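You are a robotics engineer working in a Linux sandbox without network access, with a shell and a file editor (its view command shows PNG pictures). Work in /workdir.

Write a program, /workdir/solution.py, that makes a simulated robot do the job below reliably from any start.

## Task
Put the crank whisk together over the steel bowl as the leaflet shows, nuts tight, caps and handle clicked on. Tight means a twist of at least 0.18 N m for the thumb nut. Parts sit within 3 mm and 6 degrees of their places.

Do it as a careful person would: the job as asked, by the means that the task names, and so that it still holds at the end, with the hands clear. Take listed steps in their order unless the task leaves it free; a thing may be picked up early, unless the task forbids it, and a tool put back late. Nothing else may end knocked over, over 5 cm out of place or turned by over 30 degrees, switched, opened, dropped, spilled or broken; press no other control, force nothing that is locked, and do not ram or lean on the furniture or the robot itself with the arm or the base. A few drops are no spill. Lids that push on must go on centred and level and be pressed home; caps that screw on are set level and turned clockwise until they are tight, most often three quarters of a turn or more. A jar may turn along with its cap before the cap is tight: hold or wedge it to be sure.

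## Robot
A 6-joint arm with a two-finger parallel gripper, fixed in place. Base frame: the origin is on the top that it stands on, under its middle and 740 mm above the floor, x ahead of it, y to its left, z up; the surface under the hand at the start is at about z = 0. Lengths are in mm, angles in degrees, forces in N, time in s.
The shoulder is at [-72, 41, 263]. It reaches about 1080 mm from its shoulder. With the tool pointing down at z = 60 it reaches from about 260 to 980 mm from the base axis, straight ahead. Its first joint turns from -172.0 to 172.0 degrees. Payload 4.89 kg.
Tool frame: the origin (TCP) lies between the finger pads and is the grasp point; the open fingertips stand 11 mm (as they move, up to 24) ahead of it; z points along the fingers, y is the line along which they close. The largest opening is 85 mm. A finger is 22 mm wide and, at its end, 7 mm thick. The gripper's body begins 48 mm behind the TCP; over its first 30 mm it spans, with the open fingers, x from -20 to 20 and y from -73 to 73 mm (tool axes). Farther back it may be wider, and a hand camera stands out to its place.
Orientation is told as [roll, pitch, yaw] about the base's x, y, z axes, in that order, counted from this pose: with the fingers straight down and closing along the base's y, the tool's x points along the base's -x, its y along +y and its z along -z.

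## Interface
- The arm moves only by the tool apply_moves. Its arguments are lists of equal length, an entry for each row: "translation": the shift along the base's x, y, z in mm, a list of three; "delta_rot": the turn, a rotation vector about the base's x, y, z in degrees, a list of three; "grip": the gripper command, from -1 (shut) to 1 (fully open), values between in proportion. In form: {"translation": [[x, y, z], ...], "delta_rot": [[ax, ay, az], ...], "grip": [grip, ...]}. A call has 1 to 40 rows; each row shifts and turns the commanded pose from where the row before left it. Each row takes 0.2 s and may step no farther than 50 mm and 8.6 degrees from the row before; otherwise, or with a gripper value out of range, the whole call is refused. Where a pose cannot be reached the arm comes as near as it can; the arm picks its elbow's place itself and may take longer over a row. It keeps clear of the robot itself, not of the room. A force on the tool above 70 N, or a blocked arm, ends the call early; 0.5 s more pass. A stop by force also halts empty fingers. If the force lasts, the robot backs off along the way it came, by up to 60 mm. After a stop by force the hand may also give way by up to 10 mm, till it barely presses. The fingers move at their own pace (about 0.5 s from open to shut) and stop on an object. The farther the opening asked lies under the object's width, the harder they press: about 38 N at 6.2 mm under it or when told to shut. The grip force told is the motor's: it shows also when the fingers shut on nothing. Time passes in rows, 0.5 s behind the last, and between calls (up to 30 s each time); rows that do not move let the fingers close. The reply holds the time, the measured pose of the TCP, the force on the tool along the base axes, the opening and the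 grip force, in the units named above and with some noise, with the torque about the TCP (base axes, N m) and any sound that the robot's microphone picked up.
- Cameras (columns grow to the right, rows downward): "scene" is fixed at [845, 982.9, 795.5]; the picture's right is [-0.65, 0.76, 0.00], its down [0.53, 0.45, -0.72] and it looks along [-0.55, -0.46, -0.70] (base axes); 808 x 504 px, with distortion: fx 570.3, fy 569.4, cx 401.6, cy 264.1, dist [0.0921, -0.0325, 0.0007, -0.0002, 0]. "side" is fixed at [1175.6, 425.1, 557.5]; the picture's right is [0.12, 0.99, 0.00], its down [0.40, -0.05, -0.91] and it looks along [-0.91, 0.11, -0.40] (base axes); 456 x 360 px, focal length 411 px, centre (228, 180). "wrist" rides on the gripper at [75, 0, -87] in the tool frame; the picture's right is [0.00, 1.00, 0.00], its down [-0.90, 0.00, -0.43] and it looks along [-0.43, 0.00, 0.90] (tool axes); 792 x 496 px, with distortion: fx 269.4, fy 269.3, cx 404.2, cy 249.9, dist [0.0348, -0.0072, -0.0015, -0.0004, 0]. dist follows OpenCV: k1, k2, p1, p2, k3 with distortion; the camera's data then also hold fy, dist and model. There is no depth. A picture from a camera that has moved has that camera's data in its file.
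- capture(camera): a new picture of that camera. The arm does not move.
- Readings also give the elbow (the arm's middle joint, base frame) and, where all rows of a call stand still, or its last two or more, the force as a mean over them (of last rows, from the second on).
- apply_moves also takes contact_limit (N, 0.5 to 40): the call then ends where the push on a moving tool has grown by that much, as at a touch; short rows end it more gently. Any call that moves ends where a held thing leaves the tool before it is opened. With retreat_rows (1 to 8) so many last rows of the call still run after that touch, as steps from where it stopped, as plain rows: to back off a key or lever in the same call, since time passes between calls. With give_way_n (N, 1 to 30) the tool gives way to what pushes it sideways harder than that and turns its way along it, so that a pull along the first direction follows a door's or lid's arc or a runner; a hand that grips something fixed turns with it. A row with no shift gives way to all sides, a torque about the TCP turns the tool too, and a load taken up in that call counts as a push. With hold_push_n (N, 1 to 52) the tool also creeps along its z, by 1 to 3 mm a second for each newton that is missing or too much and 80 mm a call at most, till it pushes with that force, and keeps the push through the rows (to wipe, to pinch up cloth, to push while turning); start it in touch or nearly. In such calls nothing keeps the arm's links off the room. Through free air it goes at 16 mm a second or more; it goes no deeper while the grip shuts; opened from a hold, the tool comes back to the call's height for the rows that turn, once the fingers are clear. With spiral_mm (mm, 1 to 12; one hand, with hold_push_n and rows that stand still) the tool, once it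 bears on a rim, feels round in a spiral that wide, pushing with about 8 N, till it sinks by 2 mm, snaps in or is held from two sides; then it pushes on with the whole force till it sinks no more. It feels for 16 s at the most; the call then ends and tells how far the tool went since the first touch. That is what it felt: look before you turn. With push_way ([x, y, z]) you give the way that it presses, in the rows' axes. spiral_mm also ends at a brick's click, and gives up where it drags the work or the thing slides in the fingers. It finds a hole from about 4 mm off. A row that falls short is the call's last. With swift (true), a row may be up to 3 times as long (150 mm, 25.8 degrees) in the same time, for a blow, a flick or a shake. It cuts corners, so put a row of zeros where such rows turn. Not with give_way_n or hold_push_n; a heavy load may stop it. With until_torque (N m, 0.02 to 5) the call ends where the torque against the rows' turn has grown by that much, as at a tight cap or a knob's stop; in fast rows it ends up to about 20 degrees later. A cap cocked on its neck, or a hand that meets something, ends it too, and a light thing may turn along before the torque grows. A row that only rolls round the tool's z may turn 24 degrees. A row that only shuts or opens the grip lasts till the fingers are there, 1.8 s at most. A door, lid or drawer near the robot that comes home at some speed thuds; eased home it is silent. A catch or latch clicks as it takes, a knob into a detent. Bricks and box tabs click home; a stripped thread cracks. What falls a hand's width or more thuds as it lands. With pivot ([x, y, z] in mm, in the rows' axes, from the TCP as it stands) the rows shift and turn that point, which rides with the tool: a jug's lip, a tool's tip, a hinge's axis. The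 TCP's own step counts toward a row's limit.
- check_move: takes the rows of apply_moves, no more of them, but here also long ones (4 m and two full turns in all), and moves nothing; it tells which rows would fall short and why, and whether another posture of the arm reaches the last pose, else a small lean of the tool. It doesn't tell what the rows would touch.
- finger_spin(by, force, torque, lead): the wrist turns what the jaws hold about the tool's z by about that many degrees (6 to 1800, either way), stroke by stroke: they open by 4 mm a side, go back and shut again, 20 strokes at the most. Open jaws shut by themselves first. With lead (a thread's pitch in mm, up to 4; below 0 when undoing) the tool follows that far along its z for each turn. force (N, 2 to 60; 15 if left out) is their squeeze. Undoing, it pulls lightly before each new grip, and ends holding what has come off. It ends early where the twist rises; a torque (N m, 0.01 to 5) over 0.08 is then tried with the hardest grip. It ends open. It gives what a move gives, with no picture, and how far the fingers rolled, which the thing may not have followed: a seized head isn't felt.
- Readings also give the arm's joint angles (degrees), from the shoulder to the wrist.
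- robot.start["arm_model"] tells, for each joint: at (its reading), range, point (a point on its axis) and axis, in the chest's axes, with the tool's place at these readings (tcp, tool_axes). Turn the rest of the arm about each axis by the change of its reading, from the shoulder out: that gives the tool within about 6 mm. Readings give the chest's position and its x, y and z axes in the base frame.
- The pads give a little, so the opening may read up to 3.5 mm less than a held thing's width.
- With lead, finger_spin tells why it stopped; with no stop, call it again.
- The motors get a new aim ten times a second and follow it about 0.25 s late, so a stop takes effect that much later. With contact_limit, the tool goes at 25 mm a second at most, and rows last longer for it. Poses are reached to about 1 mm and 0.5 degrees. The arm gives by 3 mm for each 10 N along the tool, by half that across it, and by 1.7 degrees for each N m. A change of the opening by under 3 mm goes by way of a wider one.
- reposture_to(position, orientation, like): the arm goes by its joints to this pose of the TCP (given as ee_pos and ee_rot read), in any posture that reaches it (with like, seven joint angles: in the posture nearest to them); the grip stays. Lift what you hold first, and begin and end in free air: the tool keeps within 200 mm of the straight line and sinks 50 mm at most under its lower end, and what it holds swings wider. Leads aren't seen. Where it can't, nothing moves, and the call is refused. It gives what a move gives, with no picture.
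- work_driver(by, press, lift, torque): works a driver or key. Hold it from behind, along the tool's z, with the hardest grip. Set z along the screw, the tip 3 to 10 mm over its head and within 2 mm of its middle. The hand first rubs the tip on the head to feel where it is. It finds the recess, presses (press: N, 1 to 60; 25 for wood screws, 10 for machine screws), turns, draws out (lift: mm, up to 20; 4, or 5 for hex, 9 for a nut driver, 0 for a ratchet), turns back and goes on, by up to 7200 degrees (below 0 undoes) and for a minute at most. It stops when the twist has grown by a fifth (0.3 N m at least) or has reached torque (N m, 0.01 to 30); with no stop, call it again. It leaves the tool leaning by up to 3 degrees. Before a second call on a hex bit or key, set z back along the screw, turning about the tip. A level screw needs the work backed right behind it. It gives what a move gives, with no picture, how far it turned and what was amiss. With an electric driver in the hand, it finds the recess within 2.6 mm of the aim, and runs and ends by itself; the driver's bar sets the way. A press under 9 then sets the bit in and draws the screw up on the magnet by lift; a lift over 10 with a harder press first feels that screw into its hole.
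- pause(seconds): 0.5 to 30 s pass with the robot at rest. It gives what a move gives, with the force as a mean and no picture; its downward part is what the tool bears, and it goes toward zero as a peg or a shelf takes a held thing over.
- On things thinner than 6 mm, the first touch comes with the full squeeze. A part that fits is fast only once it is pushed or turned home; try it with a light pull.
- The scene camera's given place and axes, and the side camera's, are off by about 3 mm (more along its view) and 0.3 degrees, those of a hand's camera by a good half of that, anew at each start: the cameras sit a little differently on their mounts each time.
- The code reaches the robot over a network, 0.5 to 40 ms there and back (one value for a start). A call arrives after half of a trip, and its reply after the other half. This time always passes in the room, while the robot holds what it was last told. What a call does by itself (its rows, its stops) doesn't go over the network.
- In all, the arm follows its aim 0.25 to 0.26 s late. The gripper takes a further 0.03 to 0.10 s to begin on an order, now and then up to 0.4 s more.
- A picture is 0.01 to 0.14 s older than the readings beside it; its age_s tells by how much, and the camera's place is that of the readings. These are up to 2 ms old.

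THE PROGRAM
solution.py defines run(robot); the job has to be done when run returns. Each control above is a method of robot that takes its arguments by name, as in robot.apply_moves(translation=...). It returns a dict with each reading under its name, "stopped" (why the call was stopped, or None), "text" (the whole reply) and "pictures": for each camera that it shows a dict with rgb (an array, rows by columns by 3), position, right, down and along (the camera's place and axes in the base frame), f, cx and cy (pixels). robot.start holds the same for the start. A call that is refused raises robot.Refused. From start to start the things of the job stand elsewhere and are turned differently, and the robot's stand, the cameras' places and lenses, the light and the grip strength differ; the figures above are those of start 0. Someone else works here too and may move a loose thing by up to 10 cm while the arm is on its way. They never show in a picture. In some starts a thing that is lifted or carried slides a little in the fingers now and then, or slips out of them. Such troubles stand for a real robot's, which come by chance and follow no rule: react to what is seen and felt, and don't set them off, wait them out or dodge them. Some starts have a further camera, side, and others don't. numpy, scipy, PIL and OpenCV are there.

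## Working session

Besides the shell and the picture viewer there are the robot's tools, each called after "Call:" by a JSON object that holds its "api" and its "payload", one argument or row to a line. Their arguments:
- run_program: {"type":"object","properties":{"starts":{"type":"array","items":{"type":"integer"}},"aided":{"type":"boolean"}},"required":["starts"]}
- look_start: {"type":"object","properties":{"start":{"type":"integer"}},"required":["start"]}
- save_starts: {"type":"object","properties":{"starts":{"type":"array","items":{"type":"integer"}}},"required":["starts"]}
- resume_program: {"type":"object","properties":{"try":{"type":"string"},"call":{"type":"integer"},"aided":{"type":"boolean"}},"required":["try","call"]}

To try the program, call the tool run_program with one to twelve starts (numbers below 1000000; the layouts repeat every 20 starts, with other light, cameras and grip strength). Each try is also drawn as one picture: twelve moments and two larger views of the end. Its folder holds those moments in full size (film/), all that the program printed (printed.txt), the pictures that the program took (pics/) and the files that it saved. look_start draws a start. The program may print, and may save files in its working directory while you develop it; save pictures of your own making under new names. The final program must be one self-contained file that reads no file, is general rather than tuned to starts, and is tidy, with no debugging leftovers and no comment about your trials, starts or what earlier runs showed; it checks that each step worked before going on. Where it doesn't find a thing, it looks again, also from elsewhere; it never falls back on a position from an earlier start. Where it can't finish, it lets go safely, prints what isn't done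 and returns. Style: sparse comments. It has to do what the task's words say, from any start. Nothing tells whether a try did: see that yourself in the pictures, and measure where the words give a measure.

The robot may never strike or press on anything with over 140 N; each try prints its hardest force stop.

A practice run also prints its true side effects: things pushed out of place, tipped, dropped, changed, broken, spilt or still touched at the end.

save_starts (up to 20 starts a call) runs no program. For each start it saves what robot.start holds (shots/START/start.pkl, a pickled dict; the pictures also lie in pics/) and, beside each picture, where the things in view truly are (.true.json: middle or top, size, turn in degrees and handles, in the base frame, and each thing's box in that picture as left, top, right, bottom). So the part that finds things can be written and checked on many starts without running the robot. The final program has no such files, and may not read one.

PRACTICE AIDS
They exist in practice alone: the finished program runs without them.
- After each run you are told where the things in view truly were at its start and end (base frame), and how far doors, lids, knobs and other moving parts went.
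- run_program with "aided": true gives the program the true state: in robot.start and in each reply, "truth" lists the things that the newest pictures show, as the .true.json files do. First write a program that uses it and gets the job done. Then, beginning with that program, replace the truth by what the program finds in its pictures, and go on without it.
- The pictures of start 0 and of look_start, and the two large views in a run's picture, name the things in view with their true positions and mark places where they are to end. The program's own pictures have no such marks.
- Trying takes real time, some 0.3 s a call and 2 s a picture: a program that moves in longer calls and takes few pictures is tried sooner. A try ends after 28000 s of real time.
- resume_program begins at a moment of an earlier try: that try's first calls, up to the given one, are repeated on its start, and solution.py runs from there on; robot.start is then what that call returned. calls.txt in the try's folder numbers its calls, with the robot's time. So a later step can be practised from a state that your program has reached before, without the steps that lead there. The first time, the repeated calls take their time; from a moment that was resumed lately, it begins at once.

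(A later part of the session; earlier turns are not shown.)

```bash
cd /workdir && cat src/h_plans.py
```

```text
# ---------------------------------------------------------------- choosing grasps

HOVER, POISE, MAKESHIFT = 65.0, 24.0, 12.0
# A grip gives the tool in the part's axes; one that costs MAKESHIFT or more is only good for moving the part aside.
Grip = collections.namedtuple("Grip", "tool width opening cost")
Plan = collections.namedtuple("Plan", "thing grip spin back lift cost")
LEANS = (0, 8, -8, 15, -15, 22, -22, 30, -30, 45, -45)


def grips_at(tool, width, cost):
    """A wide grip, and one for tight places."""
    return [Grip(tool, width, width + 18, cost), Grip(tool, width, width + 10, cost + 2)]


def pinch(width, floor, lean, yaw=0.0, centre=ZERO, cost=0.0):
    """Grips with the pads' lowest corner at the height floor of the part."""
    tool, sine = tool_pose(ZERO, yaw, lean), np.sin(np.radians(lean))
    tips = centre + (floor + 11 * abs(sine)) * Z + 12 * sine * heading(yaw)
    return grips_at(tool.shifted(tips - tip_ahead(width) * tool.axis), width, cost + abs(lean) / 12 + (lean > 0) * lean / 60)


def rolled(grip, roll):
    """The same grip from a hand that leans sideways."""
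    tips = Pose(grip.tool.out(tip_ahead(grip.width) * Z))
    tool = tips @ Pose(ZERO, turn(roll * heading(bearing(grip.tool.R[:, 1]) + 90))) @ tips.inverse() @ grip.tool
    lowest = tool.out(hand_skin(round(grip.opening))[0])[:, 2].min()
    return grip._replace(tool=tool.shifted(max(1.5 - lowest, 0) * Z), cost=grip.cost + MAKESHIFT + abs(roll) / 4)


def small_grips(width, floor, top_width, top_floor):
    plain = [grip for lean in LEANS for grip in pinch(width, floor, lean)]
    high = [grip for lean in LEANS for grip in pinch(top_width, top_floor, lean, cost=MAKESHIFT)]
    return plain + high + [rolled(grip, roll) for grip in plain + high if grip.opening < grip.width + 11 for roll in (-20, -10, 10, 20)]


def whisk_grips():
    def across(z, lean, width, beyond, cost):
        tool = tool_pose(z * Z, 0, lean)
        return grips_at(tool.shifted((beyond - tip_ahead(width)) * tool.axis), width, MAKESHIFT + cost + abs(abs(lean) - 90) / 20)

    slants = (0, 15, -15, 30, -30, 45, -45, 60, -60, 75, -75, 90, 110, 130)
    return ([grip for lean in slants for grip in pinch(9, 5.5 + max(lean - 90, 0) * 0.45, lean, cost=-abs(lean) / 20)]
            + [grip for lean in slants[:9] for grip in pinch(7, 17, lean, cost=6)]
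            + [grip for lean in (45, 60, 75, 90, 105, 120, 135) for side in (-1, 1) for grip in across(-31, side * lean, 7, 9, 0)]
            + [grip for lean in range(-120, 121, 15) for grip in across(1, lean, 50, 8, 3)]
            + [grip for lean in (45, 60, 75, 90, 105, 120, 135) for side in (-1, 1) for grip in across(-79, side * lean, 33, 8, 8)])


def rim_grip(lean, side):
    tool = Pose([98.5, 0, 103], turn(12 * Y) @ tool_pose(ZERO, 90 * side, lean).R)
    return Grip(tool, 2, 38, abs(lean) / 8)


def all_grips(kind):
    if kind == "ring":
        return [grip for lean in LEANS for yaw in (90, -90) for grip in pinch(12, 6, lean, yaw, 50 * X)]
    if kind == "bowl":
        return [rim_grip(lean, side) for lean in LEANS[:9] for side in (-1, 1)]
    if kind == "bridge":
        holes = [tool_pose(27 * Z, yaw) for yaw in (90, -90)]
        return ([Grip(tool, 41.5, 62, 0) for tool in holes]
                + [grip for lean in LEANS[:9] for yaw in range(0, 360, 45)
                   for grip in pinch(8, 30, lean, yaw, cost=5 if yaw % 180 == 90 else MAKESHIFT)])
    if kind == "crank":
        return ([grip for lean in LEANS for yaw in (0, 180) for grip in pinch(21.5, 16, lean, yaw)]
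                + [grip for lean in LEANS for yaw in (45, 135, 225, 315) for grip in pinch(55, 2.5, lean, yaw, cost=MAKESHIFT)]
                + [grip for lean in LEANS for yaw in range(0, 360, 30) for grip in pinch(6, 48, lean, yaw, CRANK_ARM * X, 2 * MAKESHIFT)])
    if kind == "funnel":
        return [grip for lean in LEANS for grip in pinch(58, 48, lean)]
    if kind == "whisk":
        return whisk_grips()
    return small_grips(*{"spacer": (22, 19, 22, 29), "nut": (28, 4.5, 28, 9), "gear": (27, 2.5, 18, 11), "cap": (16, 2.5, 16, 6),
                         "handle": (22.5, 14, 23, 23), "blue cap": (21, 2.5, 21, 7)}[kind])


GIRTHS = {"spacer": [(22, 24)], "nut": [(28, 14)], "gear": [(27, 5), (18, 14)], "cap": [(16, 11)], "handle": [(23, 22)], "blue cap": [(21, 12)],
          "funnel": [(58, 57), (21, 12)], "crank": [(55, 5), (21.5, 23)]}
LENGTHS = {"spacer": 40, "nut": 16, "gear": 18, "cap": 14, "handle": 38, "blue cap": 17, "funnel": 63, "crank": 48}


def symmetries(kind):
    return [Pose()] if kind in ("bridge", "crank") else spins(10)


def workable(kind, grips):
    """The grips in which the hand keeps off the part itself, the best first."""
    own = Obstacles(SHAPES[kind].solids)

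    def clear(grip):
        fingers, hand = (grip.tool.out(points) for points in hand_skin(round(grip.opening)))
        return kind in HOLLOW or min(own.gap(fingers), own.gap(hand)) > 0.3

    return sorted(filter(clear, grips), key=lambda grip: grip.cost)


@functools.lru_cache(maxsize=None)
def upright_grips(kind):
    return workable(kind, all_grips(kind))


def tipped(thing):
    return thing.kind in TILTS and thing.pose.tilt > 30


def grips_of(thing):
    """A part that has tipped over is taken aslant, so that it can be turned up again."""
    if not tipped(thing):
        return upright_grips(thing.kind)
    level, length, grips = thing.skin[:, 2].min(), LENGTHS[thing.kind], []
    holds = [(width, z, 0, 2 * rank + MAKESHIFT * (thing.kind != "funnel")) for rank, (width, z) in enumerate(GIRTHS[thing.kind])]
    if thing.pose.tilt < 140:
        holds.append((length, length / 2, 90, 1.5 * MAKESHIFT))
    for width, z, across, cost in holds:
        centre = thing.pose.out(z * Z)
        for yaw, lean in itertools.product((across, across + 180), (0, 15, -15, 30, -30, 38, -38, 45, -45, 55, -55, -70)):
            grips += pinch(width, max(level + 1.5, centre[2] - 9), lean, bearing(thing.pose.axis) + yaw, flat(centre), cost)
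    return workable(thing.kind, [grip._replace(tool=thing.pose.inverse() @ grip.tool) for grip in grips])


def easiest_way_in(clearance, tool, thing=None, possible=lambda way: True):
    """The strain of the best straight way for the open hand to a pose at a thing, and where that way begins."""
    if clearance.strain([tool]) == np.inf:
        return np.inf, HOVER * Z
    y = tool.R[:, 1]
    ways = [-tool.axis, unit(Z - y[2] * y)]
    if thing is not None and thing.kind not in HOLLOW:
        own = Obstacles(thing.solids)
        ways += [way for way in (turn(angle * y) @ ways[1] for angle in (25, -25, 50, -50, 75, -75))]
        ways = ways[:1] + [way for way in ways[1:] if all(own.gap(tool.shifted(step * way).out(points)) > 0.3 for step in (6, 15, 30)
                                                          for points in (clearance.fingers, clearance.hand))]
    best = np.inf, HOVER * ways[0]
    for cost, way in [(0.3 * rank, HOVER * way) for rank, way in enumerate(ways)] + [(2, 0.6 * HOVER * ways[0])]:
        if best[0] > cost + 1:
            strain = cost + clearance.strain([tool.shifted(share * way) for share in (1, 0.6, 0.3, 0.1, 0)])
            if strain < best[0] and possible(way):
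                best = strain, way
    return best


class Lifts:
    """Ways to take a thing out from among its neighbours without catching them, each a list of shifts."""
    ASIDE = [[reach * heading(angle) + up * Z, reach * heading(angle) + 70 * Z]
             for reach, up in ((14, 12), (25, 4), (45, 4), (80, 4)) for angle in range(0, 360, 30)]

    def __init__(self, thing, others):
        self.points = thing.skin
        hangs = thing.pose.p[2] > 80 and thing.pose.tilt < 9
        rise = (125 if hangs else 70) if thing.kind == "whisk" else 70 if hangs else 40
        self.ways = [[rise * Z]] + ([] if hangs else self.ASIDE)
        others = [other for other in others if not hangs and not (thing.kind in HOLLOW and other.kind in ("ring", "stand"))]
        self.around = Obstacles([solid for other in others for solid in other.solids if Obstacles([solid]).gap(self.points) > -9])
        self.least, self.verdicts = min(self.around.gap(self.points), 1.5) - 1.2, {}

    def __iter__(self):
        for index, shifts in enumerate(self.ways):
            if index not in self.verdicts:
                steps = np.vstack([np.linspace(a, b, int(norm(b - a) / 4) + 2)[1:] for a, b in zip([ZERO, *shifts], shifts)])
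                self.verdicts[index] = all(self.around.gap(self.points + step) > self.least for step in steps)
            if self.verdicts[index]:
                yield shifts


def passing(tool, shifts):
    return [tool.shifted(a + share * (b - a)) for a, b in zip([ZERO, *shifts], shifts) for share in (0.25, 0.5, 0.75, 1)]


def ranked(clearance, poses, grasp, slant=0.0):
    """The poses of a part at which the hand has room for this grasp, each with its strain, the easiest first."""
    found = []
    for pose in poses:
        tool = pose @ grasp
        strain = clearance.strain([tool]) if tool.axis[2] < -0.05 else np.inf
        if strain < np.inf:
            found.append((strain + abs(posture(tool)[5]) / 300 + slant * abs(tool.R[2, 1]), pose))
    return sorted(found, key=lambda item: item[0])


def placings(scene, thing, grasp, opening, seats, entry, turning, most):
    """The poses of the part at which it can be set down and let go, each with its strain, the easiest first."""
    clearance, found = Clearance(scene.solids(thing), opening), []
    for strain, pose in ranked(clearance, [seat @ spin for seat in seats for spin in symmetries(thing.kind)], grasp, 3):
        tool = pose @ grasp
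        strain += clearance.strain([tool.shifted(rise * Z) for rise in (entry + POISE + 5, entry / 2 + 10, 8)])
        if strain < np.inf and turning:
            strain += clearance.strain([pose @ upright(ZERO, angle) @ grasp for angle in np.linspace(-turning, turning, 7)])
        if strain < np.inf:
            strain += easiest_way_in(clearance, tool)[0]
        if strain < np.inf:
            found.append((strain / 2, pose))
        if len(found) == most:
            break
    return sorted(found, key=lambda item: item[0])


def choose(scene, thing, grips, seats, entry=0.0, turning=0.0, barred=(), without=()):
    """The best way to take a thing with one of the grips so that it can be set on one of the seats, or None."""
    others = [other for other in scene.things if other not in (thing, *without)]
    solids, cover, ways_up, best = scene.solids(thing, *without), scene.cover(thing, *without), Lifts(thing, others), None
    for grip in grips:
        if not any(ways_up) or best and grip.cost + 1.5 >= best.cost:
            break
        opened, shut, takes = Clearance(solids, grip.opening), Clearance(solids, grip.width), []
        for strain, pose in ranked(opened, [thing.pose @ spin for spin in symmetries(thing.kind)], grip.tool, 3 * (thing.kind != "bowl")):
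            tool = pose @ grip.tool
            if any(alike(tool, other) for other in barred):
                continue
            way_in, back = easiest_way_in(opened, tool, thing)
            lift = way_in < np.inf and next((shifts for shifts in ways_up if shut.strain(passing(tool, shifts)) < np.inf), None)
            if lift:
                blind = hidden_by(cover, thing.pose.out(LOOKS[thing.kind].inner), (tool.shifted(back) @ scene.mount).p).mean()
                takes.append((grip.cost + 0.7 * (strain + way_in) + 3 * blind + len(lift) - 1, thing.pose.inverse() @ pose, back, lift))
            if len(takes) == 4:
                break
        if takes:
            cost, spin, back, lift = min(takes, key=lambda take: take[0])
            if not best or cost < best.cost:
                places = placings(scene, thing, grip.tool, grip.width + 10, seats, entry, turning, 2)
                if places:
                    best = cheapest([best, Plan(thing, grip, spin, back, lift, cost + 0.5 * places[0][0])])
    return best


def cheapest(plans):
    return min(filter(None, plans), key=lambda plan: plan.cost, default=None)


def alike(a, b):
    return norm(a.p - b.p) < 25 and norm(turn_vector(a.R @ b.R.T)) < 20


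def righted(kind, tilt):
    """The tilt at which to set a part down: one that has tipped over is turned up by a quarter turn."""
    return LYING if kind == "whisk" else tilt - 90 if tilt > 110 else 0


def free_spots(scene, thing, tilt, roll):
    """Poses on bare table, in easy reach, for setting a part down."""
    solids, lying = scene.solids(thing), 10 < tilt < 170
    taken, clearance = Obstacles([MOUNT_PLATE, *solids, *scene.reserved]), Clearance(solids, 45)
    points = scene.table.out(sheet_of(*[(90 - half, half - 90) for half in scene.half], 15, 35))
    radius, trip = norm(flat(points - SHOULDER)), norm(flat(points - thing.pose.p))
    room = np.minimum(taken.distances(points).min(0), (scene.half - np.abs(scene.table.into(points)[:, :2])).min(1) - 10)
    worth = np.minimum(room, 130) - 0.5 * np.maximum(np.abs(radius - 580) - 130, 0) - 0.03 * trip - 999 * (trip < 50)
    yaws = (90, 150, 30) if lying else range(0, 360, 45) if thing.kind in ("crank", "bridge") else [0]
    spots = []
    for _ in range(8):
        best = flat(points[worth.argmax()])
        worth[norm(flat(points) - best) < 90] = -np.inf
        spots += [resting(thing.kind, tilt, bearing(SHOULDER - best) + yaw, roll).shifted(best + 10 * thing.fell * Z) for yaw in yaws]
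    gaps = {spot: taken.gap(spot.out(skin_of(thing.kind))) for spot in spots}

    def tightness(spot):
        return max(30 - gaps[spot], 0) / 10 + (max(strain_to_right(clearance, spot), 0.8) if lying else 0)

    return sorted((spot for spot in spots if gaps[spot] > 8), key=tightness)[:2 * len(yaws)]


def strain_to_right(clearance, pose):
    """How tight it is for the hand to take a lying part aslant from the side of its top."""
    tools = [tool_pose(flat(pose.p) + 30 * Z, bearing(pose.axis) + yaw, lean) for yaw, lean in ((0, -45), (180, 45))]
    return min(clearance.strain([tool.shifted(-HOVER * tool.axis), tool]) for tool in tools)


def hold_on(scene, thing, last):
    """A grip, in the room's axes, on a part that is built in: the last one if the hand still has room for it."""
    clearance = Clearance(scene.solids(thing), last.opening)

    def strain(grip):
        return clearance.strain([grip.tool.shifted(-50 * grip.tool.axis), grip.tool])

    others = [grip._replace(tool=thing.pose @ spin @ grip.tool) for grip in upright_grips(thing.kind)[:6] for spin in symmetries(thing.kind)]
    return last if strain(last) < 3 else min(last, *others, key=strain)


def nut_room(scene, stand_pose):
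    """How much room the arm has for turning the nuts of a stand at this pose."""
    clearance = Clearance(scene.walls, 42)
    return min(max(min(clearance.gap(tool_pose(stand_pose.out([side * POST, 0, z]), yaw + swing)) for z in (173, 218) for swing in (-90, 0, 90))
                   for yaw in range(0, 360, 45)) for side in (-1, 1))


def way_to_drag(scene, stand):
    """If the stand's nuts cannot be turned: a grip on a stud, a pose to pull it to, and the parts in the way."""
    def merit(pose):
        room = nut_room(scene, pose)
        return min(room, 20) - 25 * (room < 2)

    if nut_room(scene, stand.pose) > 4:
        return None
    least, best = merit(stand.pose), None
    fixed, clearance = Obstacles([MOUNT_PLATE, *scene.walls]), Clearance(scene.solids(stand), 26)
    for side, angle, reach in itertools.product((-1, 1), range(-90, 91, 30), (25, 42, 60, 75, 90, 105)):
        lead, trail = stand.pose.out(side * np.array([POST * X + reach * heading(angle), -POST * X]))
        goal = upright(lead - POST * unit(lead - trail), bearing(side * (lead - trail)))
        swept = np.vstack([pose.out(skin_of("stand")) for pose in line(stand.pose, goal)])
        if abs(wrap(goal.yaw - stand.pose.yaw)) > 22 or fixed.gap(swept) < 4:
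            continue
        met = [thing for thing in scene.things if thing is not stand and Obstacles(thing.solids).gap(swept) < 4]
        gain = merit(goal) - reach / 15 - abs(angle) / 45 - sum(5 if thing.kind in JOINTS else np.inf for thing in met)
        for lean, yaw in itertools.product((0, 15, -15, 30, -30), (90, -90, 70, -70, 110, -110)) if gain > least else ():
            grip = pinch(8, 118, lean, angle + yaw, side * POST * X, abs(abs(yaw) - 90) / 8)[0]
            ends = [pose @ grip.tool for pose in (stand.pose, goal)]
            worth = gain - grip.cost - clearance.strain([ends[0].shifted(-50 * ends[0].axis), *ends, ends[1].shifted(-50 * ends[1].axis)])
            if worth > least:
                least, best = worth, (grip._replace(tool=ends[0]), goal, met)
    return best
```

```bash
cd /workdir && cat src/g_scene.py
```

```text
# ---------------------------------------------------------------- knowing the table

LARGE = ("stand", "rack", "bowl", "bridge", "leaflet")
VIVID = ("funnel", "crank", "blue cap", "gear")
STOCK = [*LARGE, "funnel", "ring", "crank", "blue cap", "handle", *2 * ["gear", "whisk", "spacer", "nut", "cap"]]


class Scene:
    """Where the things are, and the looking that keeps this true."""

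    def __init__(self, robot, arm):
        self.robot, self.arm = robot, arm
        self.lens = View(robot.start["pictures"]["wrist"], arm.tool, 85.0)
        self.mount = self.lens.mount = arm.tool.inverse() @ self.lens.fixed
        self.things, self.walls, self.unknown, self.reserved = [], [], [], []
        self.tint, self.table, self.half = None, None, None
        self.misses, self.fallen = [], set()  # parts that were not where they were taken to be; kinds that may have tumbled

    @property
    def held(self):
        return self.arm.held

    def all(self, kind):
        return [thing for thing in self.things if thing.kind == kind]

    def solids(self, *without):
        return self.walls + self.unknown + [solid for thing in self.things if thing not in (self.held, *without) for solid in thing.solids]

    def cover(self, *without):
        return [MOUNT_PLATE, *[solid for thing in self.things if thing not in without for solid in thing.cover]]

    def picture(self):
        reply = self.robot.capture(camera="wrist")
        view = View(reply["pictures"]["wrist"], self.arm.tool, self.arm.width, self.mount)
        keep(view, self, reply)  #D
        return view if self.tint is None else label_colours(view, self.tint)

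    def tolls(self, lattice):
        """What passing each node costs: an empty hand keeps high, a load low and over bare table."""
        if self.held is None:
            return np.broadcast_to(np.maximum(165 - lattice.levels, 0) / 50, lattice.nodes.shape)
        offsets = np.array([tool.R @ self.held.seat.p for tool in lattice.spine])
        ground = flat(lattice.places[:, :, 0] + offsets[:, None]).reshape(-1, 3) + 8 * Z
        deep = [MOUNT_PLATE, *(rod(100, 0, 99).moved(bowl.pose) for bowl in self.all("bowl") if bowl is not self.held)]
        risky = (Obstacles(deep).distances(ground).min(0) < 25) | (np.abs(self.table.into(ground)[:, :2]) > self.half - 70).any(1)
        crowded = Obstacles(self.solids()).distances(ground).min(0) < 25
        return (8 * risky + 1.5 * crowded).reshape(len(offsets), -1, 1) + np.abs(lattice.levels - 40) / 60

    def travel(self, goal, opening=None):
        """Takes the hand to a pose, slowly where it is tight; tells whether there was a way."""
        arm, solids = self.arm, self.solids()
        if posture(goal) is None:
            return False
        if opening is not None and (opening < arm.opening or Clearance(solids, opening).of_hand(arm.aim) > 4):
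            arm.opening = opening
        lattice = Lattice(Clearance(solids, arm.opening) if self.held is None else
                          Clearance(solids, arm.width, self.held.seat.out(skin_of(self.held.kind))), arm.aim, goal)
        way = lattice.way(self.tolls(lattice))
        if way is None or way[1].min() < 8: log("   way", way and way[1].min())  #D
        if way is None or not arm.reaches(way[0]):
            return False
        try:
            arm.follow(way[0], np.clip(1.8 * way[1], 7, 36 if self.held is None else 26))
        finally:
            if "on something outside" in (arm.reply["stopped"] or ""):
                self.walls = [Solid(wall.pose, wall.half + 25, False) for wall in self.walls]
        if opening not in (None, arm.opening):
            arm.grip(opening)
        return True

    def view_from(self, tool):
        """A list with the picture from this pose, empty if the hand does not get there."""
        try:
            return [self.picture()] if self.travel(tool, 85) else []
        except Trouble as trouble:  #D
            log("TROUBLE looking", str(trouble))  #D
            return []  #D
        except Trouble:
            return []

    def vantage(self, point, yaw, lean, distance):
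        tool = tool_pose(ZERO, yaw, lean)
        camera = tool @ self.mount
        return tool.shifted(point - camera.p - distance * (turn(10 * camera.R[:, 0]) @ camera.axis))

    def inspect(self, points, centres, distance, most, own=None, leans=(0, 25)):
        """Pictures that between them show the points, or a good part of their own thing, from near by and from different sides."""
        options = [self.vantage(centre, yaw, lean, distance) for centre in centres for yaw in range(0, 360, 45) for lean in leans]
        options = [tool for tool in options if posture(tool) is not None]
        cover, sights, worth = self.cover(own), [], []
        for tool in options:
            self.lens.tool = tool
            offset = points - self.lens.camera.p
            sights.append(unit(offset))
            shown = self.lens.shows(points, cover, 25)
            worth.append(shown * np.minimum(distance / norm(offset), 1) ** 2 * (own is None or shown.mean() > 0.2))
        sights, worth, views = np.array(sights), np.array(worth), []
        clearance = Clearance(self.solids(), 85)
        while len(views) < most and worth.any():
            now = posture(self.arm.aim)
            trips = [0 if now is None else np.abs(posture(tool) - now).max() for tool in options]
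            best = np.argmax(worth.sum(1) / (1 + np.array(trips) / 600))
            seen = self.view_from(options[best]) if clearance.strain([options[best]]) < 1.2 else []
            if seen:
                views += seen
                worth *= 1 - worth[best] * (0.4 + 0.6 * np.exp(((sights * sights[best]).sum(-1) - 1) / 0.1))
            worth[best] = 0
        return views

    def overview(self):
        """High pictures round the place that the scene camera looks at."""
        camera = View(self.robot.start["pictures"]["scene"]).camera
        middle = camera.p - camera.axis * camera.p[2] / camera.axis[2]
        offset = flat(middle - SHOULDER)
        over = flat(SHOULDER) + unit(offset) * np.clip(norm(offset), 480, 620) + 420 * Z
        if not self.things:
            self.arm.follow([self.arm.aim.shifted(max(420 - self.arm.aim.p[2], 0) * Z)], 36)
        views = [view for yaw in (-135, -45, 45, 135) for view in self.view_from(tool_pose(over, bearing(offset) + yaw, 5))]
        if not views:
            raise Trouble("no way to a place to look from")
        self.tint = table_tint(views, middle) if self.tint is None else self.tint
        views = [label_colours(view, self.tint) for view in views]
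        for name in {"scene", "side"} & set(self.robot.start["pictures"]):
            view = View(self.robot.capture(camera=name)["pictures"][name])
            views.append(label_colours(view, table_tint([view], middle)))
        if self.table is None:
            self.table, self.half = Search(views, Pose(middle), (950, 950)).table()
        return views

    def raise_walls(self):
        """The room's walls stand at the table's edges behind the leaflet, where a sill juts out, and behind the bowl."""
        for thing in self.all("leaflet") + self.all("bowl"):
            place = self.table.into(thing.pose.p)[:2]
            axis = np.argmin(self.half - np.abs(place)) if not self.walls else 1 - axis
            spans = [(-1500, 1500), (-1500, 1500), (-100, 1500)]
            near = self.half[axis] - 30 if thing.kind == "leaflet" else max(self.half[axis], abs(place[axis]) + 110)
            spans[axis] = sorted(np.sign(place[axis]) * np.array([near, near + 330]))
            self.walls.append(box(*spans).moved(self.table))

    def survey(self):
        views = self.overview()
        self.identify(Search(views, self.table, self.half), LARGE)
        if self.missing(LARGE):
            views += self.inspect_all(views, [])
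            self.identify(Search(views, self.table, self.half, self.things), LARGE)
        if self.missing(("stand", "bowl", "bridge")):
            raise Trouble(f"not found: {', '.join(self.missing(LARGE))}")
        self.raise_walls()
        views += self.inspect_all(views, self.things)
        for attempt in range(3):
            bridge = self.loose("bridge")[0]
            close = self.inspect(bridge.pose.out(frame_of(60, 29, 12)), [bridge.pose.out(12 * Z)], 205, 4)
            if self.refine(bridge, close[-1:], 10) > 0.25:
                break
            self.seek(bridge)
        close = [view for view in close if (likeness(bridge, [view], self.cover(bridge)) or 0) > 0.7]
        self.refine(bridge, close)
        calibrate(self.mount, [view for view in views[::2] + close if view.tool], [bridge, *self.all("stand")])
        log("mount", self.mount.p)  #D
        for thing in self.things:
            if thing is not bridge:
                self.refine(thing, views + close, 12)
        self.identify(Search(views + close, self.table, self.half, self.things))
        for whisk in self.all("whisk"):
            self.refine(whisk, self.look_at(whisk), 6)

    def inspect_all(self, views, known):
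        """Closer pictures of every place that the given views do not show to be bare."""
        points = Search(views, self.table, self.half, known).doubtful()
        points = points[Obstacles([MOUNT_PLATE, *self.solids()]).distances(points).min(0) > 8]
        self.unknown = [box((-1500, 1500), (-1500, 1500), (0, 150))]
        try:
            return self.inspect(points, np.unique(np.round(points / [130, 130, 10]), axis=0) * [130, 130, 10], 350, 8)
        finally:
            self.unknown = []

    def missing(self, kinds=STOCK):
        return [kind for kind in dict.fromkeys(kinds) if len(self.all(kind)) < STOCK.count(kind)]

    def refine(self, thing, views, search=0.0, doubt=10.0):
        """Fits a thing that rests on the table to the nearest views; returns the share of its outline that is matched."""
        middle = thing.pose.out(LOOKS[thing.kind].inner)
        cover = self.cover(thing)
        views = [view for view in views if view.shows(middle, cover).mean() > 0.3]
        blur = [norm(view.camera.p - thing.pose.p) / view.focal[0] * (1 if view.tool else 3) for view in views]
        views = [views[i] for i in np.argsort(blur)[:5] if blur[i] < min(blur) + 1.2]
        if not views or not len(thing.shape.edges):
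            return 0.0
        turns = 60 < thing.pose.tilt < 150 or thing.kind in ("stand", "rack", "bridge", "crank")
        if thing.kind == "whisk" and len(views) > 2:
            pose, matched = self.fit_whisk(thing, views, cover, search)
        else:
            seeds = [thing.pose @ upright(ZERO, yaw) for yaw in ((0, -1.3, 1.3, -2.6, 2.6) if thing.kind == "stand" else (0,))]
            pose, matched = best_fit(thing.shape, seeds, views, SLIDE_TURN if turns else SLIDE, cover, search, doubt=doubt)
        if thing.kind == "crank" and pose.tilt < 10:
            pose = best_fit(LEVER, [pose @ upright(ZERO, yaw) for yaw in (0, -18, 18)], views, TURN, cover, 10, True)[0]
            pose, matched = fit(thing.shape, pose, views, SLIDE_TURN, cover, doubt=2)
        if matched > 0.25:
            thing.pose = pose
        return matched

    @staticmethod
    def fit_whisk(thing, views, cover, search):
        """A whisk may lean on something or hang; most often it lies flat, which is told more exactly."""
        pose, matched = fit(thing.shape, thing.pose, views, np.r_[SHIFT, swings(*thing.pose.R.T[:2])], cover, search)
        if pose.tilt > 70 and pose.p[2] < 36:
            tilt = LYING if pose.tilt < 105 else NOSED
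            lying = Pose(flat(pose.p) + whisk_height(tilt) * Z, resting("whisk", tilt, bearing(pose.axis)).R)
            lying, share = fit(thing.shape, lying, views, SLIDE_TURN, cover, 3)
            log("   whisk", pose.tilt, pose.p[2], matched, share)  #D
            if share > matched - 0.08:
                return lying, share
        return pose, matched

    def look_at(self, thing, distance=200):
        """Close pictures of a thing, or of both ends of the stand; from farther off and more aslant where the hand has no room."""
        points, views = thing.shape.edges[::4, 0], []
        parts = [points[(side * points[:, 0] > 40) & (points[:, 2] < 20)] for side in (-1, 1)] if thing.kind == "stand" else [points]
        for part in map(thing.pose.out, parts):
            seen = []
            for scale, leans in ((1, (0, 25)), (1.4, (0, 25, 45)), (2, (-15, 10, 35, 55))):
                if len(seen) < 2:
                    seen += self.inspect(part, [part.mean(0)], scale * distance, 4 - len(parts) - len(seen), thing, leans)
            views += seen
        return views

    def measure(self, thing, ways, poses=None, shape=None, search=4.0, least=0.3):
        """Fits a thing, from the likeliest of some poses, to close pictures from several sides; tells whether they show it."""
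        views, cover, poses = self.look_at(thing), self.cover(thing), poses or [thing.pose]
        if views and thing.kind == "stand":
            rests = [upright(ZERO, thing.pose.yaw + yaw) for yaw in range(-24, 25, 2)]
            found = Search(views, Pose(flat(thing.pose.p)), (230, 230)).candidates("stand", rests, 1)
            poses += [seen.pose @ upright(ZERO, yaw) for seen in found for yaw in (-1.5, -0.75, 0, 0.75, 1.5)]
        pose, matched = best_fit(shape or thing.shape, poses, views, ways, cover, search, True) if views else (None, 0.0)
        log("  measure", thing.kind, views and pose.p - thing.pose.p, views and turn_vector(pose.R @ thing.pose.R.T), matched, len(views))  #D
        if matched > least:
            thing.pose = pose
        return matched > least

    def examine(self, thing):
        """Finds out how a part lies that may have tumbled; tells whether it is there."""
        def best_of(poses, search):
            fits = [fit(thing.shape, pose, views, SLIDE_TURN, cover, search, thing.kind in HOLLOW) for pose in poses]
            return max(fits, key=lambda item: item[1] + (0.15 * bore_shown(thing.kind, item[0], views, cover) if thing.kind in BORED else 0))

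        if thing.kind == "whisk":
            return self.refine(thing, self.look_at(thing), 8) > 0.25
        views, cover = self.look_at(thing, 240 if thing.kind in HOLLOW else 170), self.cover(thing)
        if not views:
            return False
        core, level = LOOKS[thing.kind].inner.mean(0), self.level_under(thing) * Z
        rests = leanings(thing) if thing.kind in HOLLOW else tumbles(thing.kind)
        poses = [rest.shifted(flat(thing.pose.out(core) - rest.out(core)) + level) for rest in rests]
        pose, matched = best_of(poses, 14 if thing.kind in (*HOLLOW, "handle", "funnel") else 8)
        log("  examine", thing.kind, pose.p, pose.tilt, matched)  #D
        if thing.kind in BORED and 45 < pose.tilt < 135 and matched > 0.25:
            middle = Pose(pose.out(skin_of(thing.kind)).mean(0))
            views += [view for yaw in (0, 180) for view in self.view_from(self.vantage(middle.p, bearing(pose.axis) + yaw, 25, 170))]
            pose, matched = best_of([middle @ spin @ middle.inverse() @ pose for spin in spins(180)], 5)
            log("   ends", bearing(pose.axis), matched, bore_shown(thing.kind, pose, views, cover), len(views))  #D
        if len(views) > 1 and (matched < 0.6 or thing.kind in HOLLOW):
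            askew, share = fit(thing.shape, pose, views, np.r_[SHIFT, swings(X, Y, Z)], cover, 4, thing.kind in HOLLOW)
            log("   askew", askew.tilt, askew.p - pose.p, share)  #D
            pose, matched = (askew, share) if share > matched + 0.1 else (pose, matched)
        least = 0.18 if thing.kind in VIVID else 0.55 if thing.kind in ("cap", "spacer") else 0.3
        found = matched > least and apart(Thing(thing.kind, pose), Obstacles(cover))
        if found:
            thing.pose, thing.fell = pose, True
        return found

    def level_under(self, thing):
        """The height of the nearest level surface under a part's middle; the bridge may also span the bowl."""
        middle = thing.skin.mean(0)
        props = [solid for other in self.things if other.kind in ("stand", "rack", "bridge") and other is not thing
                 for solid in other.solids if not solid.round]
        props += [bowl.solids[-1] for bowl in self.all("bowl") if thing.kind == "bridge"]
        tops = [solid.pose.p[2] + solid.half[2] for solid in props if Obstacles([solid]).gap(flat(middle)[None] + solid.pose.p[2] * Z) < 2]
        return max((top for top in tops if top < middle[2]), default=0.0)

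    def candidates(self, search, kind, tumbled):
        if not tumbled:
            return search.candidates(kind, LOOKS[kind].rests, 10 if kind == "whisk" else 4)
        found = [(thing, level) for level in (0, 18, 112, 145) for thing in search.candidates(
            kind, [rest.shifted(level * Z) for rest in tumbles(kind)], 10 if kind == "whisk" else 3)]
        return sorted((thing for thing, level in found if abs(self.level_under(thing) - level) < 12), key=lambda thing: -thing.score)

    def best_match(self, search, kind, tumbled):
        """The likeliest thing of a kind, fitted to the pictures, and how sure it is."""
        best, surest = None, 0.0
        for thing in self.candidates(search, kind, tumbled):
            matched = 0.6 if kind == "leaflet" else self.refine(thing, search.views, 12 if kind in LARGE else 6)
            sure = thing.score + (2 * matched - 0.5 if kind == "whisk" else max(matched, 0.5 * (kind in LARGE)))
            sure -= 0.25 * np.clip(sum(miss.kind == kind and norm(miss.pose.p - thing.pose.p) < 12 for miss in self.misses) - 1, 0, 2)
            log("  candidate", kind, thing.pose.p, thing.pose.tilt, thing.score, matched)  #D
            if not apart(thing, Obstacles(self.cover())):
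                continue
            if sure > surest:
                best, surest = thing, sure
            if sure > 1.1:
                break
        return best, surest

    def identify(self, search, kinds=STOCK, thorough=False):
        """Adds the missing things that the search shows, the plainest first."""
        for bar, anyhow in ((1.1, False), (0.75, False), (0.7, True))[:2 + thorough]:
            for kind in self.missing(kinds):
                for attempt in range(3):
                    tumbled = anyhow or kind in self.fallen
                    thing, sure = self.best_match(search, kind, tumbled) if self.missing([kind]) else (None, 0)
                    if sure < bar:
                        break
                    self.things.append(thing)
                    search.explain(thing)
                    if tumbled and kind in (*TILTS, *HOLLOW, "whisk") and not self.examine(thing):
                        self.things.remove(thing)
        self.fallen &= set(self.missing())

    def forget_moved(self, views, middle, span):
        """Drops the loose parts near a place that the views no longer show there."""
        near = [thing for thing in self.things if thing.host is None and thing.kind not in ("leaflet", "stand", "rack")
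                and norm(flat(thing.pose.p - middle)) < span]
        shares = [likeness(thing, views, self.cover(thing)) for thing in near]
        gone = [thing for thing, share in zip(near, shares) if share is not None and share < 0.35]
        log("  gone", [(thing.kind, share) for thing, share in zip(near, shares) if share is not None and share < 0.7])  #D
        for thing in gone:
            self.forget(thing)

    def forget(self, thing):
        self.things.remove(thing)
        if thing.fell or any(miss.kind == thing.kind for miss in self.misses):
            self.fallen.add(thing.kind)

    def seek(self, thing):
        """Looks round its last place for a part that is not there any more."""
        known = list(self.things)
        self.forget(thing)
        self.misses.append(thing)
        middle, span = flat(thing.pose.p) + 10 * Z, 150 + norm(LOOKS[thing.kind].inner[:, :2]).max()
        views = self.inspect(middle + sheet_of((-span, span), (-span, span), 0, 40), middle + 70 * circle(4), 330, 3)
        if views:
            self.forget_moved(views, middle, span)
            gone = [other.kind for other in known if other not in self.things]
            self.identify(Search(views, Pose(flat(middle)), (span + 50, span + 50), self.things), gone, True)

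    def loose(self, kind):
        """The parts of this kind that are not built in yet; looks all over the table if none is known."""
        for attempt in range(3):
            found = [thing for thing in self.all(kind) if thing.host is None]
            if found:
                return found
            if attempt < 2:
                views = self.overview()
                self.forget_moved(views, self.table.p, np.inf)
                views += self.inspect_all(views, self.things)
                search = Search(views, self.table, self.half, self.things)
                self.identify(search)
                self.identify(search, [kind], True)
        raise Missing(f"the {kind} is not to be found")
```

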